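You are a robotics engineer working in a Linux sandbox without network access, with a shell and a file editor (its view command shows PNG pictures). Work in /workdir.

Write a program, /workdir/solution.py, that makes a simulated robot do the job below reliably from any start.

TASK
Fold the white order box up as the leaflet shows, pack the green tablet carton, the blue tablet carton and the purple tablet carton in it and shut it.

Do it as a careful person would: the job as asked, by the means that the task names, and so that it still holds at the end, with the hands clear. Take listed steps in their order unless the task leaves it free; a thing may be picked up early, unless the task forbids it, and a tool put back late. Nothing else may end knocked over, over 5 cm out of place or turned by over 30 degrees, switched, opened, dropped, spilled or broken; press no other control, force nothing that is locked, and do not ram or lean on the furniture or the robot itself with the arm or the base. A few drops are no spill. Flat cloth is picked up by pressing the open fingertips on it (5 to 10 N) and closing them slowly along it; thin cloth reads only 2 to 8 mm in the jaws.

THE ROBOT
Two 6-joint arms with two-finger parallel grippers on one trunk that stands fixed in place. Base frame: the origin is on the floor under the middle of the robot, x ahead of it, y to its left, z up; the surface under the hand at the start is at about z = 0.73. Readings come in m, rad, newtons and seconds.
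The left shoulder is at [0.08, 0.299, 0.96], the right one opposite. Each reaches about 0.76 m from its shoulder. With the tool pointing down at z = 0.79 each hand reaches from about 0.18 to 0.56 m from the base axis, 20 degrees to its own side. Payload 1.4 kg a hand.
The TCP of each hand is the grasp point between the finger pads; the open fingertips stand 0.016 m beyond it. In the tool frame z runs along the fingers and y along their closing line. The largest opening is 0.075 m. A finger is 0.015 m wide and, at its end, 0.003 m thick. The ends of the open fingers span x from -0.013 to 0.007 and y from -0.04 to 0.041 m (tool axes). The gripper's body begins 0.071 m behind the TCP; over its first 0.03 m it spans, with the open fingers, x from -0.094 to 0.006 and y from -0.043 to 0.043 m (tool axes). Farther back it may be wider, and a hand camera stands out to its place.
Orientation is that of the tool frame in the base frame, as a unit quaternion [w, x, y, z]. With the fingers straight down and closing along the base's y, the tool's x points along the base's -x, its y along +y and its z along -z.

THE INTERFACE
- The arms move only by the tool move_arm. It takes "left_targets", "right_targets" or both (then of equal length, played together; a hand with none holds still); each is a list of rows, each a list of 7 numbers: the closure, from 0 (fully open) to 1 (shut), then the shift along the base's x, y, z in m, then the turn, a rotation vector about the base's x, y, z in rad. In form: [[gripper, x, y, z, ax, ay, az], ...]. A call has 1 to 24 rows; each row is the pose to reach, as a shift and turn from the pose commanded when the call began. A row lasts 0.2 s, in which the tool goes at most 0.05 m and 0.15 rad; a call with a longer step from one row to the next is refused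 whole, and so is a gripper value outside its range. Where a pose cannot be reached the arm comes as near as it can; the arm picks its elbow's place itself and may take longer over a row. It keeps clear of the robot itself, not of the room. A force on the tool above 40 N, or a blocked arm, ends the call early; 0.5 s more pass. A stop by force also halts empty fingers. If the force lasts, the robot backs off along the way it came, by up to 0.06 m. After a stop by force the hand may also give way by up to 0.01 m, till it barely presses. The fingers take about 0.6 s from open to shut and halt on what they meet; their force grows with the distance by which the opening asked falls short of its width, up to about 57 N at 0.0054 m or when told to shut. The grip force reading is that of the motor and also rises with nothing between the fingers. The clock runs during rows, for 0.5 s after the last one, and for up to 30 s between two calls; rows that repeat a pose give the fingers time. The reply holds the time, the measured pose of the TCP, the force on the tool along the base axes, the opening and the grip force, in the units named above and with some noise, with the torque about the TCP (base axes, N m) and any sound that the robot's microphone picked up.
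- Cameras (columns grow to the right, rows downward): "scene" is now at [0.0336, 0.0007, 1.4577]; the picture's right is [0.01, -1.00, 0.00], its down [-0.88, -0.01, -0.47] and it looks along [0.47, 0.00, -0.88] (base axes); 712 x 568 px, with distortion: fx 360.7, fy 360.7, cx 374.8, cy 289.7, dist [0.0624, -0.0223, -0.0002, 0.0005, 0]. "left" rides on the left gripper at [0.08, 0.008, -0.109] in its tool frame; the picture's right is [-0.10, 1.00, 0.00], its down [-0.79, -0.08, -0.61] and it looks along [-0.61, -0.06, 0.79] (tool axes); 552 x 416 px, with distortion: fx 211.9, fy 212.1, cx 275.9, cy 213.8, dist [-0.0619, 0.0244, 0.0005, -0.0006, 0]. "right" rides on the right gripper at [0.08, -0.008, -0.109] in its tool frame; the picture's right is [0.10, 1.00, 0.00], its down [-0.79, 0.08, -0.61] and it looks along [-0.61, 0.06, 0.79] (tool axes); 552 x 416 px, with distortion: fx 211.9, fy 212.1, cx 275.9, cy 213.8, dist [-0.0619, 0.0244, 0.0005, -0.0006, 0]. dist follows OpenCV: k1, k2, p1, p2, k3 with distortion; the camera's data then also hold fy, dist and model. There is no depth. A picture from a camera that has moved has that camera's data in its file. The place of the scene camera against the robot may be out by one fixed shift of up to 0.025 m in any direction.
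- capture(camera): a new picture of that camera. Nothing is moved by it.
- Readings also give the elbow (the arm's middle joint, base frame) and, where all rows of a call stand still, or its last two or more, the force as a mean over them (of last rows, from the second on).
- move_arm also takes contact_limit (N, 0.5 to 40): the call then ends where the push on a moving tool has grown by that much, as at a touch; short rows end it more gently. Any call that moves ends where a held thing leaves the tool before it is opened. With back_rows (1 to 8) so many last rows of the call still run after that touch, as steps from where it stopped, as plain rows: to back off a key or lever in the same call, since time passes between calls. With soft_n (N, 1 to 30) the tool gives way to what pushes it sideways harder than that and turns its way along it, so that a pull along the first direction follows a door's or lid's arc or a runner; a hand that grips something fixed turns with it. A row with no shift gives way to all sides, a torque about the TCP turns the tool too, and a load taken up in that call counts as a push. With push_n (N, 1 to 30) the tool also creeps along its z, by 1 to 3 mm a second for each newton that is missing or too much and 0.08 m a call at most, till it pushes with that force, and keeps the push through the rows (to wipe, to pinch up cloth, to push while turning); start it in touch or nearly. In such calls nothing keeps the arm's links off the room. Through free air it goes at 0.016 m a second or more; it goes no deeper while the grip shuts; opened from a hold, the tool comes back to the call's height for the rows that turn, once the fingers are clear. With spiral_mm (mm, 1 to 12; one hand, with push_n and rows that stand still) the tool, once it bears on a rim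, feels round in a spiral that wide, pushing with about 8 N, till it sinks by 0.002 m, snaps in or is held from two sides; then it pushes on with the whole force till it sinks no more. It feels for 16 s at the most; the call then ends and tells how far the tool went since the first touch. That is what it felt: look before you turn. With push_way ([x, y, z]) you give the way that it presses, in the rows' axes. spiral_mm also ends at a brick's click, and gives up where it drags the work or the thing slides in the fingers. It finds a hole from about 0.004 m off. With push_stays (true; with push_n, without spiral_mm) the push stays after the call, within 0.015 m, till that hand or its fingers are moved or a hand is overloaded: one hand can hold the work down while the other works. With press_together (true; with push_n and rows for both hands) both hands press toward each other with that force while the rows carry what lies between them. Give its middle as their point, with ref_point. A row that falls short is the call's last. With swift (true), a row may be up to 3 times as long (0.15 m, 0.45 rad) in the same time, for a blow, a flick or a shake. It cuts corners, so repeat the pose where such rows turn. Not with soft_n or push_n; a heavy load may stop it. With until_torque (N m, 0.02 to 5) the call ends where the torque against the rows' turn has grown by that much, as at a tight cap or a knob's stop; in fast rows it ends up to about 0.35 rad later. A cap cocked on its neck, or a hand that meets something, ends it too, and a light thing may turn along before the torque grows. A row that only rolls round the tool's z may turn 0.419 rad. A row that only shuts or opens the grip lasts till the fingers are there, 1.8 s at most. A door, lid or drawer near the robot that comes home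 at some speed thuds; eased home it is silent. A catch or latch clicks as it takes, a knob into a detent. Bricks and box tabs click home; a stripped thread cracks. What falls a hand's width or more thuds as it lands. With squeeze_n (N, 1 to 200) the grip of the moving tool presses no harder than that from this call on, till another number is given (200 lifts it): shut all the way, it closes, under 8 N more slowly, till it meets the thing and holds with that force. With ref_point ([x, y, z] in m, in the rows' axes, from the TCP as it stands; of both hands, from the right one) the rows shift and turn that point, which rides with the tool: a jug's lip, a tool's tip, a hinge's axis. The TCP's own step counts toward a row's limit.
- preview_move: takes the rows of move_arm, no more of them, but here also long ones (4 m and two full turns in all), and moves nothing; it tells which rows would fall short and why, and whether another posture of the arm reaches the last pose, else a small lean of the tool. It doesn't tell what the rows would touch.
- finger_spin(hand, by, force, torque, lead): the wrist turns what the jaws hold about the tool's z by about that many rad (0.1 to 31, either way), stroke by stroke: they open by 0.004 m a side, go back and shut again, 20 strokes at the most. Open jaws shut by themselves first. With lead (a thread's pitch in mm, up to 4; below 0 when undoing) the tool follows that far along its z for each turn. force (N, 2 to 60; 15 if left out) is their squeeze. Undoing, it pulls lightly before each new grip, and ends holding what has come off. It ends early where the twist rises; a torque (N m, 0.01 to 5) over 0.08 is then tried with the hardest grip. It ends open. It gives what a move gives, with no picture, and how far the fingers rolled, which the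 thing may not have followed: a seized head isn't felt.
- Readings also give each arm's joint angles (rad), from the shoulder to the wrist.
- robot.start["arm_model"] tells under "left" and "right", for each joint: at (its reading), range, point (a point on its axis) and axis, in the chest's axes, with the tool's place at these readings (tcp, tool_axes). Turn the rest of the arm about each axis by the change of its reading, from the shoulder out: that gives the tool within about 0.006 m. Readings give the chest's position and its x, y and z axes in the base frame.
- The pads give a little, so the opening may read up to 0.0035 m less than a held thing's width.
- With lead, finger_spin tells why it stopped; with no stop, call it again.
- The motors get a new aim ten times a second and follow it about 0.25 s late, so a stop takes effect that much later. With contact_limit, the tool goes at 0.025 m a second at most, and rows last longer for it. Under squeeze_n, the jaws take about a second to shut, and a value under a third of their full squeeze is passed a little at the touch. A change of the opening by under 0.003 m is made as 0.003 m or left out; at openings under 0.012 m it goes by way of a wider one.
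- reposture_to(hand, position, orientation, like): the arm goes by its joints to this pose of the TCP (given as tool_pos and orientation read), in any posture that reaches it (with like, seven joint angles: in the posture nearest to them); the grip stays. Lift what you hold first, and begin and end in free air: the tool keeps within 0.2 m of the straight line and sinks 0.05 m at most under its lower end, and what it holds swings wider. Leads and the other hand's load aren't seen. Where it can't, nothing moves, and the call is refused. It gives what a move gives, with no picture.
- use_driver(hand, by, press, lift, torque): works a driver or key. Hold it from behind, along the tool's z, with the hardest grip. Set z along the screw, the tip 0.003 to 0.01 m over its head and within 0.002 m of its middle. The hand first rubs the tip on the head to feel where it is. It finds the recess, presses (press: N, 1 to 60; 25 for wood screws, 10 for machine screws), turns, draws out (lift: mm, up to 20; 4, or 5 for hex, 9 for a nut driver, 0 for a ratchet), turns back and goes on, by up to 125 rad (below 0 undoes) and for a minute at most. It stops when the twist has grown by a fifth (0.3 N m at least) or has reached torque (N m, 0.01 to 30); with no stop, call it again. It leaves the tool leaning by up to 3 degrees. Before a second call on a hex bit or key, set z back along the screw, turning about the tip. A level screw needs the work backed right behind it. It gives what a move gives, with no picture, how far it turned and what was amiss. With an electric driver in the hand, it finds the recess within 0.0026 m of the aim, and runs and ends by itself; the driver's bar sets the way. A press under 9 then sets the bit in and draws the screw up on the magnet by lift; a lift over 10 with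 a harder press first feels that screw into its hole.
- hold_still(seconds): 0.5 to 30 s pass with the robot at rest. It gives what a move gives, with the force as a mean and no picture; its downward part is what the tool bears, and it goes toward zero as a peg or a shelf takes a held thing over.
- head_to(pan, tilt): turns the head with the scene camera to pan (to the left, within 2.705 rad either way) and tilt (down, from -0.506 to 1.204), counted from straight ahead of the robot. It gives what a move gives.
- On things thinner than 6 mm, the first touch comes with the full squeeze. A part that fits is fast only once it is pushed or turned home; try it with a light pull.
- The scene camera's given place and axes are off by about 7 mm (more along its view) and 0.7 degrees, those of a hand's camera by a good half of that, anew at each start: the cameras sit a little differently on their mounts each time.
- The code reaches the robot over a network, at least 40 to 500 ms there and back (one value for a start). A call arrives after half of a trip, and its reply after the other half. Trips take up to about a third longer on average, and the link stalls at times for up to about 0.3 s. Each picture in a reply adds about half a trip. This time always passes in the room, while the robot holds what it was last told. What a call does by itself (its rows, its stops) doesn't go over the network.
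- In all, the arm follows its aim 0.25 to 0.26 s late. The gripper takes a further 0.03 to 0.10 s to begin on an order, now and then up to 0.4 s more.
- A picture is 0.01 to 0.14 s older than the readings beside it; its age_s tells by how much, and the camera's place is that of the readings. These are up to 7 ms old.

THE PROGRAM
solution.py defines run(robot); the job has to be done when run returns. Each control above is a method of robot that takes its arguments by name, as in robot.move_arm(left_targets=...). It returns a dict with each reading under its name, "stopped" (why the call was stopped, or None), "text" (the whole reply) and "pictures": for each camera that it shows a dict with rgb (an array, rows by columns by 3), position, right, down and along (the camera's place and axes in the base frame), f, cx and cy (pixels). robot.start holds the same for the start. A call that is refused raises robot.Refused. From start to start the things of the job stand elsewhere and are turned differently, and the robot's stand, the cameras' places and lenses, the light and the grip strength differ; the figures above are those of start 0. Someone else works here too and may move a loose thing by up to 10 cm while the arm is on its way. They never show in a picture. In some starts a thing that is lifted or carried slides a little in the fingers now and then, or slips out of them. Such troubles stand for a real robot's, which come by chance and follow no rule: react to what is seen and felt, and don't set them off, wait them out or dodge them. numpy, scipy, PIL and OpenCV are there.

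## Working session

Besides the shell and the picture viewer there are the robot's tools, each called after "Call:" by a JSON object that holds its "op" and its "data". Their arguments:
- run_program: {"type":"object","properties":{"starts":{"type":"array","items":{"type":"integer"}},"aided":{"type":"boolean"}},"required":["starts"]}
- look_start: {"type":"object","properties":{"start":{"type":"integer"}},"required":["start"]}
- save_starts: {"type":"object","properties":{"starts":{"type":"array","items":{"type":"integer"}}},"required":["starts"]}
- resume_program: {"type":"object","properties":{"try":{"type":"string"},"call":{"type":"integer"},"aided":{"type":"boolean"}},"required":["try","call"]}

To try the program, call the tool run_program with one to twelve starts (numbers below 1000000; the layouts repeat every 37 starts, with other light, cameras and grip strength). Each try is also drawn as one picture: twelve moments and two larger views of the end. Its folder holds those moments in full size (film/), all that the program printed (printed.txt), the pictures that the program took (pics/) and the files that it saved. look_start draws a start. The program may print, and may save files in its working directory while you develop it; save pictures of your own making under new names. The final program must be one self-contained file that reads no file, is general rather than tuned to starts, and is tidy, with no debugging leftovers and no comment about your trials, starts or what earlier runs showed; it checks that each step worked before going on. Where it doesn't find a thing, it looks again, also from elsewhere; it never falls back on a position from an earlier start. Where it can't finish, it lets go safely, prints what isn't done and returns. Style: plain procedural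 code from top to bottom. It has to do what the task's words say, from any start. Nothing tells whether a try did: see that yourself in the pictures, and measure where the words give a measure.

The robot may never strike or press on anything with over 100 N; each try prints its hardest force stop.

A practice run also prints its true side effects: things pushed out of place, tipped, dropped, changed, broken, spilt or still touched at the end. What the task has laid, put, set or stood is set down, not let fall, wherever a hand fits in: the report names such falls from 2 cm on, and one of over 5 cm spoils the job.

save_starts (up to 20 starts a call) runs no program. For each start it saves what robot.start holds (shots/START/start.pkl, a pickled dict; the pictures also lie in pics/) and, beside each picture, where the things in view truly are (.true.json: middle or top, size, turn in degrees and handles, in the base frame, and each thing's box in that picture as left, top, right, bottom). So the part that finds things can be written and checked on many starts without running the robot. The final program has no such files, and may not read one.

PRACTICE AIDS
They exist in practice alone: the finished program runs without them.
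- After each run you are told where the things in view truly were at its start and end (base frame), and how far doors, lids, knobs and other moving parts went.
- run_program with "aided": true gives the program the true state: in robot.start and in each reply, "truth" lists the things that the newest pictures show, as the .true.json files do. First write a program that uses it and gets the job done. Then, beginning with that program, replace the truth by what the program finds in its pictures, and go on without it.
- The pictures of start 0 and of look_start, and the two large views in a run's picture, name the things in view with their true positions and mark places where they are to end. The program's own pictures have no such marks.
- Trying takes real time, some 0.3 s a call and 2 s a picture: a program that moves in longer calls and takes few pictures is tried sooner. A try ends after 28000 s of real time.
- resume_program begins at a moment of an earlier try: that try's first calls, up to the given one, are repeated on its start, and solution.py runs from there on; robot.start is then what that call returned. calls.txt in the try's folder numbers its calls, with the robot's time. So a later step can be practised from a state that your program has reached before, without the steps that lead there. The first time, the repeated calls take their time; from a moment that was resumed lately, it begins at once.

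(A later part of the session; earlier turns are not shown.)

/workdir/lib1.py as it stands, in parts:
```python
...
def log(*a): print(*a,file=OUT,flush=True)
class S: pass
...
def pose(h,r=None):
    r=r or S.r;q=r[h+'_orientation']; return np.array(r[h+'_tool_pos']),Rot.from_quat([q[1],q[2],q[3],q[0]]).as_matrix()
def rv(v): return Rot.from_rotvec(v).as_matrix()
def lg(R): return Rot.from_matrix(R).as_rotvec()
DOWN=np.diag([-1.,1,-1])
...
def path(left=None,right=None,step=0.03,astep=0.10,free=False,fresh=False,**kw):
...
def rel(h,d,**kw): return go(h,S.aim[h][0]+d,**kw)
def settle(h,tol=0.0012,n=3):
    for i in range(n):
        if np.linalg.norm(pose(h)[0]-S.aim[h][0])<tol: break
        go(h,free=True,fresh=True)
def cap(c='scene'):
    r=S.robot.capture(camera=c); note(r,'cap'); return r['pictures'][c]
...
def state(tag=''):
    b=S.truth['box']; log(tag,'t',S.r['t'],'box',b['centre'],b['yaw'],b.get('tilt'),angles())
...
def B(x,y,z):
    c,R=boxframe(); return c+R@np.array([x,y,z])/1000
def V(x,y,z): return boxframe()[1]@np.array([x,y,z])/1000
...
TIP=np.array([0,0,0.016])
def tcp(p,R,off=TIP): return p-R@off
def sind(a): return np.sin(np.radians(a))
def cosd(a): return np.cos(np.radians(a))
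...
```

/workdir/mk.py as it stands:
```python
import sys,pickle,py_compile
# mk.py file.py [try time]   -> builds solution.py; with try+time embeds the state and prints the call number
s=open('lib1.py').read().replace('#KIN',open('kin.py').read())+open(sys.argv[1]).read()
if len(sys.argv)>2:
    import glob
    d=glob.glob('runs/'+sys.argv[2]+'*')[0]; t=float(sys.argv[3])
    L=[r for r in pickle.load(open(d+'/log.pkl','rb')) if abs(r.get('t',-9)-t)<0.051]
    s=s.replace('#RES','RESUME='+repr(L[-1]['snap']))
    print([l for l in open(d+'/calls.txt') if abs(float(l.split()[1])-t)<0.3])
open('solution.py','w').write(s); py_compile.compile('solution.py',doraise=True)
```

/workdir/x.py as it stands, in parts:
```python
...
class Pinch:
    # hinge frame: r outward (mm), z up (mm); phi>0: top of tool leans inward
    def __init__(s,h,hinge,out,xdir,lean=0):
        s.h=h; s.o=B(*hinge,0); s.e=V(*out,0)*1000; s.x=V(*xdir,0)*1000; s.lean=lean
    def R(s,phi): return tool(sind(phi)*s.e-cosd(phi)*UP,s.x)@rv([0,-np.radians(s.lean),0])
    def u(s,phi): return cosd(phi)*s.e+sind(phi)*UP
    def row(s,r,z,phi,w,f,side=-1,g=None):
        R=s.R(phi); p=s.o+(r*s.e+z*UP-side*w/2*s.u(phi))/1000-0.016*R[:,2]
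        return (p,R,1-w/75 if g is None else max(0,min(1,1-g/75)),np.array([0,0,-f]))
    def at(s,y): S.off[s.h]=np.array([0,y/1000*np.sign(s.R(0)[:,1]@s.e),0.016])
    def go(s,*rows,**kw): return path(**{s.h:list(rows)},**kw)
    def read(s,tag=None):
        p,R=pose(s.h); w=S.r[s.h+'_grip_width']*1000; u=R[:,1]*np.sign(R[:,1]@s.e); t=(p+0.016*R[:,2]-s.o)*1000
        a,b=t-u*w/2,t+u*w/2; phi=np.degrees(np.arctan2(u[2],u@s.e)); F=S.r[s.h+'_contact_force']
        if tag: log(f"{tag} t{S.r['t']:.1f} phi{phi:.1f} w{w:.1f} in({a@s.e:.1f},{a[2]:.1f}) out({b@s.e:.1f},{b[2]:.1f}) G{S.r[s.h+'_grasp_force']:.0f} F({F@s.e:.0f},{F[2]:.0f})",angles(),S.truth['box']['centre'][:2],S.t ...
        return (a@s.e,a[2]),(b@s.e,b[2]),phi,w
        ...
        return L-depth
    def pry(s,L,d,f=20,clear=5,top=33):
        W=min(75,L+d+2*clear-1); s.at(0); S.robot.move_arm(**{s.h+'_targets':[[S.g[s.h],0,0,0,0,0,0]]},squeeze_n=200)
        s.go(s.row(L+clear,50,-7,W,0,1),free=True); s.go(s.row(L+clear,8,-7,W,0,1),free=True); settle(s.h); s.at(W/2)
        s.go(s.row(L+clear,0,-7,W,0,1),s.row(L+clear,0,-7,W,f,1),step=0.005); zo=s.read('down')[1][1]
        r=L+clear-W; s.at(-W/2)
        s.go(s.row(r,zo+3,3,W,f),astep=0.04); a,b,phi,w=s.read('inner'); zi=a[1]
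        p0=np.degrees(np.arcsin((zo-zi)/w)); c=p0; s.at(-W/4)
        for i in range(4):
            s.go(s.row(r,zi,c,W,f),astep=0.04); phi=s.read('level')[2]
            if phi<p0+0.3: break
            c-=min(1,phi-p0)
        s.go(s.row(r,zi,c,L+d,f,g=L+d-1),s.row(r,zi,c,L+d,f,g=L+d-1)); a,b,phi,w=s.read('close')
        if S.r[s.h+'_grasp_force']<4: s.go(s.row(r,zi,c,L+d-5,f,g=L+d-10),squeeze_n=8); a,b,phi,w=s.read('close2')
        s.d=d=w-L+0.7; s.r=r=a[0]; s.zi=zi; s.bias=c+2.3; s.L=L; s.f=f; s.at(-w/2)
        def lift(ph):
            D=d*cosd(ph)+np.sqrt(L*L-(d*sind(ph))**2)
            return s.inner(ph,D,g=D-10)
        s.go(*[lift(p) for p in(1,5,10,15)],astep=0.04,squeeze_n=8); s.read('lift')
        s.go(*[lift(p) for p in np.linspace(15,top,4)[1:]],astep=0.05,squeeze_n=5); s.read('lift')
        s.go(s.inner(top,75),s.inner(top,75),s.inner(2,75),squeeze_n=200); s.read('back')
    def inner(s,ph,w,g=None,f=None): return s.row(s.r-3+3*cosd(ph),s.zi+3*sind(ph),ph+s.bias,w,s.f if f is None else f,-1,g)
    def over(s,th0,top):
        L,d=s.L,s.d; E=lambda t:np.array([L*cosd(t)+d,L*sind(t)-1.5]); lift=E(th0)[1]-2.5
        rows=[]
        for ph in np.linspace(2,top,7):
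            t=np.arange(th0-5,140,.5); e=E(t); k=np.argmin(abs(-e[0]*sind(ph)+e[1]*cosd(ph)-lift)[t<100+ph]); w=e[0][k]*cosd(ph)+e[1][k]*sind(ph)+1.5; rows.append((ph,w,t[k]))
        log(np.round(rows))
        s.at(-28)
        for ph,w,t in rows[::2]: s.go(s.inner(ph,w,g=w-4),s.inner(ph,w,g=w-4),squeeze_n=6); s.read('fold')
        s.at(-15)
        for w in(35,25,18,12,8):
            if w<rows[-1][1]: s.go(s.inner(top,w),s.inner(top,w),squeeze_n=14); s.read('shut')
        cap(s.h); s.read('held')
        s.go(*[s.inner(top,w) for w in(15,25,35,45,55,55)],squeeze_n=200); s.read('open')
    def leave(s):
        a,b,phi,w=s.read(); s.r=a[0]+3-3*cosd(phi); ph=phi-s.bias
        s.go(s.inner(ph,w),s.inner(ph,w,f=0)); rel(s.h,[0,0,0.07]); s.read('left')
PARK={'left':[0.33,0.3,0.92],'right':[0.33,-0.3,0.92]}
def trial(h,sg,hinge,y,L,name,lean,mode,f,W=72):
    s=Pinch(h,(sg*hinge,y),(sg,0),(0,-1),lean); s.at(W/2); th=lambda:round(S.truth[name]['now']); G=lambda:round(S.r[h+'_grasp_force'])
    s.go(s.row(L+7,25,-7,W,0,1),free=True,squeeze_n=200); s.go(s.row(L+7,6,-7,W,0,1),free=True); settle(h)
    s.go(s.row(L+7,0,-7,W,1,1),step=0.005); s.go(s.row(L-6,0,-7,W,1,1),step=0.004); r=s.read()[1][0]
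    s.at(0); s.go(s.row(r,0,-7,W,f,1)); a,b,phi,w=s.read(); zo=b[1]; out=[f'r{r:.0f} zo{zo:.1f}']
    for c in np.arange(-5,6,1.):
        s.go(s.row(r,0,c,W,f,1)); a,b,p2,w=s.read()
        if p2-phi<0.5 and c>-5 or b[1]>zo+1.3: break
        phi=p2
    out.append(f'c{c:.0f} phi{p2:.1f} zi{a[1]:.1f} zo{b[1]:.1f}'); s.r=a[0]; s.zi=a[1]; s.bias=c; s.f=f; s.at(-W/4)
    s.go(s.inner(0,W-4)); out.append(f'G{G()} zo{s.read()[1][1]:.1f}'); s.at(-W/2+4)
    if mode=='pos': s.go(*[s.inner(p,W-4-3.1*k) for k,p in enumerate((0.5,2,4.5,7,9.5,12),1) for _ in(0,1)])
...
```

View /workdir/pics/ov.png

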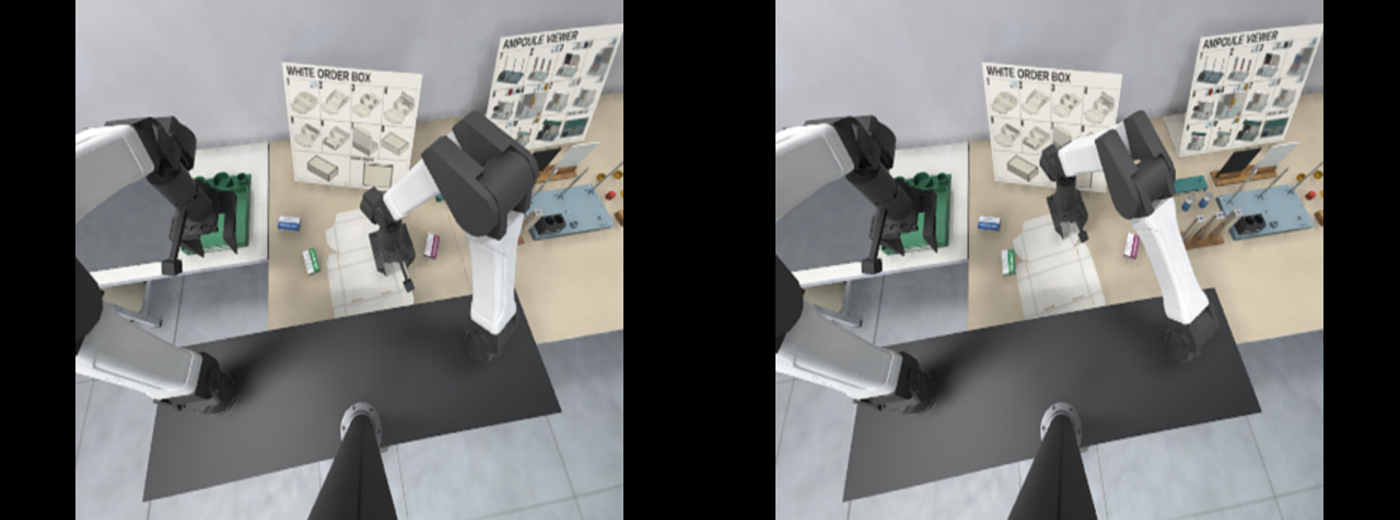

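```bash
cd /workdir
python3 - <<'E'
s=open('/workdir/ops2.py').read()
s=s[:s.index('    def pry(')]+'''    def inner(s,ph,w,g=None,f=None): return s.row(s.r-3+3*cosd(ph),s.zi+3*sind(ph),ph+s.bias,w,s.f if f is None else f,-1,g)
    def G(s): return S.r[s.h+'_grasp_force']
    def th(s): return round(S.truth[s.name]['now'])
    def pry(s,L,d,f=24,top=28):
        W=min(75,L+d+3); s.at(W/2); s.L=L; s.f=f; o=[]
        s.go(s.row(L+7,55,-7,W,0,1),free=True,squeeze_n=200); s.go(s.row(L+7,8,-7,W,0,1),free=True); settle(s.h)
        s.go(s.row(L+7,0,-7,W,0,1),s.row(L+7,0,-7,W,5,1),step=0.005); z0=s.read()[1][1]
        s.go(s.row(L+7,z0,-7,W,2,1),s.row(L-7,z0,-7,W,2,1),step=0.004); r,z=s.read()[1]; o.append(f'z0 {z0:.1f} slid {r:.1f},{z:.1f}')
        s.at(0); s.go(s.row(r,z0,-7,W,f,1)); o.append(f'zo {s.read()[1][1]:.1f}')
        for c in np.arange(-5.5,8,1.5):
            s.go(s.row(r,z0,c,W,f,1),s.row(r,z0,c,W,f,1),s.row(r,z0,c,W-4,f,1),s.row(r,z0,c,W-4,f,1)); o.append(f'{c}:{s.G():.0f}')
            if s.G()>7: break
        a,b,phi,w=s.read(); s.r=a[0]; s.zi=a[1]; s.bias=c; s.d=w-L+0.7; s.at(-w/2)
        for ph in(4,10,16,22,top):
            s.go(s.inner(ph,w-1,g=w-10),squeeze_n=10,astep=0.04); w=s.read()[3]; o.append(f'{s.th()}/{s.G():.0f}/{w:.0f}')
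        s.go(s.inner(top,75),s.inner(top,75),s.inner(3,75),squeeze_n=200); log('pry',s.name,*o,'rest',s.th(),f'd {s.d:.1f}')
    def over(s,top):
        o=[]; w=s.L+s.d+2; s.at(-28)
        for ph in list(np.linspace(3,top,6))+[top]*6:
            s.go(s.inner(ph,w-5,g=w-11),s.inner(ph,w-5,g=w-11),squeeze_n=8 if w>35 else 16,astep=0.05); a,b,phi,w2=s.read(); o.append(f'{phi:.0f}:{s.th()}/{s.G():.0f}/{w2:.0f}/{a[0]:.0f}'); s.at(-w2/2)
            if w2<20 and w-w2<2 or w2<5: break
            w=w2
        cap(s.h); s.go(*[s.inner(top,w) for w in(15,25,35,45,55,55)],squeeze_n=200); log('over',*o,'rest',s.th())
    def leave(s):
        a,b,phi,w=s.read(); s.r=a[0]+3-3*cosd(phi); ph=phi-s.bias
        s.go(s.inner(ph,w),s.inner(ph,w,f=0)); rel(s.h,[0,0,0.07])
PARK={'left':[0.33,0.3,0.92],'right':[0.33,-0.3,0.92]}
def park(h): go(h,PARK[h],DOWN,free=True); cap(); state('park')
'''
s=s.replace("def __init__(s,h,hinge,out,xdir,lean=0):","def __init__(s,h,hinge,out,xdir,lean=0,name='',grow=0):\n        s.name=name; s.grow=grow").replace("-np.radians(s.lean),0]","-np.radians(s.lean+s.grow*max(0,phi-10)),0]")
open('/workdir/ops2.py','w').write(s)
E
cat > e6.py <<'E'
def main():
    path(left=[(np.array(PARK['left']),DOWN,0)],right=[(np.array(PARK['right']),DOWN,0)],free=True); cap(); state()
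    for h,sg,d,top in(('right',1,26,32),('left',-1,25,36)):
        P=Pinch(h,(sg*86.5,0),(sg,0),(0,-1),0,h+' side',0.5); P.pry(41,d); P.over(top); P.leave(); park(h)
    for h,sg,d,top in(('right',1,19,33),('left',-1,19,36)):
        P=Pinch(h,(sg*82,140),(sg,0),(0,-1),22,h+' lid wing',0.4); P.pry(30,d); P.over(top); P.leave(); park(h)
E
cat ops2.py e6.py > x.py; python3 mk.py x.py; python3 mock.py 4 "right side=28" "left side=28" "right lid wing=28" "left lid wing=28" 2>&1 | tail -2; tail -1 /tmp/mock/log.txt
```

```text
mock ok 87 calls 140 s
park t 140.0999999999999 box [0.359, 0.01, 0.731] -93.0 0 Rs=28 Ls=28 Rw=28 Lw=28
```

Call:
{"op": "run_program", "data": {"starts": [4], "aided": true}}

```text
start 4: the program ran to its end; ended at 192 s after 142 calls; force stops 0; side effects: none; picture: runs/020_start4/film.png
truly, at the start (base frame, m): white order box middle [0.359, 0.01, 0.731], turned -93.0 degrees; green tablet carton middle [0.303, 0.261, 0.738], turned -142.0 degrees; white order box inside top [0.361, 0.01, 0.733], turned -93.0 degrees; blue tablet carton middle [0.516, 0.186, 0.738], turned -15.0 degrees; purple tablet carton middle [0.472, -0.189, 0.738], turned 132.0 degrees; white order box right front ear middle [0.275, -0.093, 0.731], turned to -0.0 degrees (shut 90.0, open 0.0); white order box right side middle [0.354, -0.097, 0.731], turned to 0.0 degrees (shut 90.0, open 0.0); white order box right back ear middle [0.43, -0.1, 0.731], turned to 0.0 degrees (shut 90.0, open 0.0); white order box front wall middle [0.282, 0.014, 0.731], turned to -0.0 degrees (shut 90.0, open 0.0); white order box wall top middle [0.258, 0.015, 0.731], turned to -0.0 degrees (shut 90.0, open 0.0); white order box inner wall middle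 [0.234, 0.016, 0.731], turned to 0.0 degrees (shut 90.0, open 0.0); white order box back wall middle [0.436, 0.006, 0.731], turned to -0.0 degrees (shut 90.0, open 0.0); white order box left front ear middle [0.286, 0.121, 0.731], turned to -0.0 degrees (shut 90.0, open 0.0); white order box left side middle [0.364, 0.117, 0.731], turned to 0.0 degrees (shut 90.0, open 0.0); white order box right lid wing middle [0.506, -0.094, 0.731], turned to 0.0 degrees (shut 90.0, open 0.0); white order box lid middle [0.508, 0.003, 0.731], turned to -0.0 degrees (shut 90.0, open 0.0)
truly, at the end (base frame, m): white order box middle [0.365, 0.024, 0.731], turned -94.0 degrees; green tablet carton middle [0.303, 0.261, 0.738], turned -142.0 degrees; white order box inside top [0.366, 0.023, 0.733], turned -94.0 degrees; blue tablet carton middle [0.516, 0.186, 0.738], turned -15.0 degrees; purple tablet carton middle [0.472, -0.189, 0.738], turned 132.0 degrees; grooved post middle [0.393, -0.374, 0.794], turned -90.0 degrees; grooved post middle [0.393, -0.43, 0.794], turned -90.0 degrees; grooved post middle [0.393, -0.486, 0.794], turned -90.0 degrees; peg board middle [0.393, -0.43, 0.744], turned -90.0 degrees; white order box left front ear middle [0.293, 0.132, 0.744], turned to 0.2 degrees (shut 90.0, open 0.0); white order box left side middle [0.372, 0.127, 0.744], turned to 35.7 degrees (shut 90.0, open 0.0); battery middle [0.503, -0.423, 0.755], turned -90.0 degrees; white order box left back ear middle [0.448, 0.121, 0.744], turned to 0.7 degrees (shut 90.0, open 0.0); white order box right side middle [0.358, -0.08, 0.743], turned to 34.8 degrees (shut 90.0, open 0.0); white order box right front ear middle [0.279, -0.074, 0.743], turned to -0.0 degrees (shut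 90.0, open 0.0); white order box right back ear middle [0.434, -0.085, 0.743], turned to 0.1 degrees (shut 90.0, open 0.0)
truly, parts that move: white order box right front ear turns from 90 (shut) to 0 (open) degrees: -0 at the start, -0 to -0 on the way, -0 at the end; white order box right side turns from 90 (shut) to 0 (open) degrees: 0 at the start, 0 to 66.4 on the way, 34.8 at the end; white order box right back ear turns from 90 (shut) to 0 (open) degrees: 0 at the start, 0 to 0.1 on the way, 0.1 at the end; white order box front wall turns from 90 (shut) to 0 (open) degrees: -0 at the start, -0 to 1.2 on the way, 0.9 at the end; white order box wall top turns from 90 (shut) to 0 (open) degrees: -0 at the start, -0.1 to -0 on the way, -0.1 at the end; white order box inner wall turns from 90 (shut) to 0 (open) degrees: 0 at the start, 0 to 0 on the way, -0 at the end; white order box back wall turns from 90 (shut) to 0 (open) degrees: -0 at the start, -0.2 to 0.7 on the way, -0 at the end; white order box left front ear turns from 90 (shut) to 0 (open) degrees: -0 at the start, -0 to 0.3 on the way, 0.2 at the end
```

```bash
cd /workdir; cat $(ls -d runs/* | tail -1)/log.txt | cut -c1-250
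```

```text
 t 2.0 box [0.359, 0.01, 0.731] -93.0 0 
pry right side z0 0.0 slid 47.0,0.4 zo -0.5 -5.5:0 -4.0:0 -2.5:0 -1.0:0 0.5:2 2.0:5 3.5:11 9/9/68 20/10/66 30/8/65 41/7/63 50/7/60 rest 21 d 27.6
over 6:21/14/65/-23 13:31/11/61/-20 19:42/10/58/-19 25:51/8/54/-18 31:60/6/49/-17 38:66/6/43/-12 38:66/6/43/-12 39:66/6/43/-12 39:66/6/43/-12 39:66/6/43/-12 39:66/6/43/-12 39:66/6/43/-12 rest 36
park t 54.5 box [0.361, 0.028, 0.731] -94.0 0 Rs=35 Lbe=1 fw=1
pry left side z0 -0.4 slid 42.4,0.0 zo -1.3 -5.5:0 -4.0:0 -2.5:2 -1.0:10 5/10/67 15/6/66 25/10/63 36/9/61 44/7/55 rest 18 d 26.6
over 2:18/1/59/-17 10:30/8/56/-16 17:42/8/53/-16 24:52/7/49/-15 31:61/7/43/-11 39:66/6/39/-7 39:66/5/39/-7 39:66/6/39/-7 39:66/6/39/-7 39:66/6/39/-7 39:66/6/39/-7 39:66/5/39/-7 rest 36
park t 99.5 box [0.36, 0.025, 0.731] -93.0 0 Rs=35 Ls=36 Lbe=1 fw=1
pry right lid wing z0 -0.3 slid 25.3,3.0 zo -0.8 -5.5:0 -4.0:0 -2.5:0 -1.0:0 0.5:2 2.0:2 3.5:3 5.0:0 6.5:0 0/0/38 0/0/28 0/0/17 0/0/6 0/11/0 rest 1 d 18.4
over 10:1/0/43/-21 15:1/0/32/-23 21:1/0/21/-25 27:1/0/10/-25 32:1/38/0/-27 rest 1
park t 146.9 box [0.36, 0.024, 0.732] -92.0 0 Rs=35 Ls=36 Lbe=1 fw=1 Rw=1
pry left lid wing z0 0.2 slid 32.1,0.9 zo -3.9 -5.5:0 -4.0:0 -2.5:3 -1.0:4 0.5:4 2.0:1 3.5:1 5.0:0 6.5:0 0/0/39 0/0/29 0/0/18 0/0/7 1/0/0 rest 1 d 18.6
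over 11:1/0/60/-22 17:1/0/49/-20 23:1/0/38/-21 29:1/0/26/-22 36:1/0/15/-23 43:1/0/3/-24 rest 1
park t 191.5 box [0.365, 0.024, 0.731] -94.0 0 Rs=35 Ls=36 Lbe=1 fw=1 Rw=1 Lw=1
```

```bash
cd /workdir
python3 - <<'E'
s=open('/workdir/ops2.py').read()
a=s.index('    def over('); b=s.index('    def leave(')
s=s[:a]+'''    def place(s,d,w=75):
        s.at(-w/2); s.go(s.row(-d,45,s.bias+2,w,0),free=True); s.go(s.row(-d,10,s.bias+2,w,0),free=True); settle(s.h)
        s.go(s.row(-d,3,s.bias+2,w,0),s.row(-d,3,s.bias+2,w,s.f),step=0.005); a=s.read()[0]; s.r,s.zi,s.d=a[0],a[1],d
    def stroke(s,top):
        o=[]; w=s.L+s.d+4; s.at(-28)
        for ph in np.arange(1,top+1,6):
            s.go(s.inner(ph,w-3,g=w-11),squeeze_n=7,astep=0.05); a,b,phi,w=s.read(); o.append(f'{phi:.0f}:{s.th()}/{s.G():.0f}/{w:.0f}/{a[0]:.0f}')
        s.go(s.inner(ph,75),s.inner(ph,75),s.inner(1,75),squeeze_n=200); log('stroke',*o,'rest',s.th())
    def over(s,top):
        o=[]; w=s.L+s.d-2; s.at(-28)
        for ph in [1,7,13,19,26]+[top]*6:
            s.go(s.inner(ph,w-6,g=w-9),squeeze_n=8 if w>30 else 16,astep=0.05); a,b,phi,w2=s.read(); o.append(f'{phi:.0f}:{s.th()}/{s.G():.0f}/{w2:.0f}/{a[0]:.0f}'); s.at(-w2/2)
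            if ph==top and w-w2<2 or w2<5: break
            w=w2
        cap(s.h); s.go(*[s.inner(top,w) for w in(15,25,35,45,55,55)],squeeze_n=200); log('over',*o,'rest',s.th())
'''+s[b:]+'''
def fold(h,hinge,out,xdir,name,L,d,top,grow=0.5):
    P=Pinch(h,hinge,out,xdir,0,name,grow); P.pry(L,d+2); P.stroke(25); P.leave()
    P.o=B(*hinge,0); P.e=V(*out,0)*1000; P.x=V(*xdir,0)*1000; P.place(d); P.over(top); P.leave()
def bp(): b=S.truth['box']; return np.array([*b['centre'][:2],b['yaw']])
def drag(h,at,moves,f,w=75):
    R=DOWN; S.off[h]=TIP; p=tcp(B(*at,3),R)
    go(h,p+[0,0,.06],R,1-w/75,free=True); go(h,p+[0,0,.008],free=True); settle(h); go(h,p,step=0.005); go(h,F=[0,0,-f])
    for dx,dy,da in moves:
        b0=bp(); p0,R0=pose(h); go(h,S.aim[h][0]+[dx,dy,0],rv([0,0,np.radians(da)])@S.aim[h][1],step=0.01,astep=0.06); p1,R1=pose(h)
        log('drag',f,(dx,dy,da),'hand',((p1-p0)*1000).round(),np.degrees(lg(R1@R0.T)[2]).round(),'box',(bp()-b0)*[1000,1000,1],'F',S.r[h+'_contact_force'])
    p=pose(h)[0]; go(h,[p[0],p[1],S.aim[h][0][2]]); go(h,F=[0,0,0]); rel(h,[0,0,.05])
'''
open('/workdir/ops2.py','w').write(s)
E
cat > e6.py <<'E'
def main():
    path(left=[(np.array(PARK['left']),DOWN,0)],right=[(np.array(PARK['right']),DOWN,0)],free=True); cap(); state()
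    for f in(4,10): drag('right',(0,0),[(-.04,0,0),(.04,0,0),(0,-.04,0),(0,.04,0),(0,0,20),(0,0,-20)],f); state()
    drag('right',(82,54),[(0,0,20),(0,0,-20)],6); state()
    for h,sg,d,top in(('right',1,26,30),('left',-1,26,34)):
        fold(h,(sg*86.5,0),(sg,0),(0,-1),h+' side',41,d,top); park(h)
E
cat ops2.py e6.py > x.py; python3 mk.py x.py; python3 mock.py 4 "right side=28" "left side=28" "right lid wing=28" "left lid wing=28" 2>&1 | tail -2; tail -1 /tmp/mock/log.txt
```

```text
           ^^^^^^^^^^^^^^^^^^^^^^^^^^^^^^^^^^^^^^^^^^^^^^^^^^^^^^^^^^
AssertionError: long step
 t 20.999999999999996 box [0.359, 0.01, 0.731] -93.0 0 Rs=28 Ls=28 Rw=28 Lw=28
```

```bash
cd /workdir && ls && wc -l *.py
```

```text
__pycache__
an1.py
an2.py
e1.py
e2.py
e3.py
e4.py
e5.py
e6.py
e7.py
e8.py
e9.py
geo.py
kin.py
lib0.py
lib1.py
mk.py
mk.sh
mock.py
ops.py
ops2.py
pics
reach.py
runs
shots
solution.py
start0
top.py
x.py
   16 an1.py
   18 an2.py
   24 e1.py
   32 e2.py
   17 e3.py
    6 e4.py
    5 e5.py
    6 e6.py
   15 e7.py
   10 e8.py
   28 e9.py
   16 geo.py
   23 kin.py
   64 lib0.py
  107 lib1.py
   10 mk.py
   30 mock.py
   34 ops.py
   74 ops2.py
   26 reach.py
  210 solution.py
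   20 top.py
   80 x.py
  871 total
```

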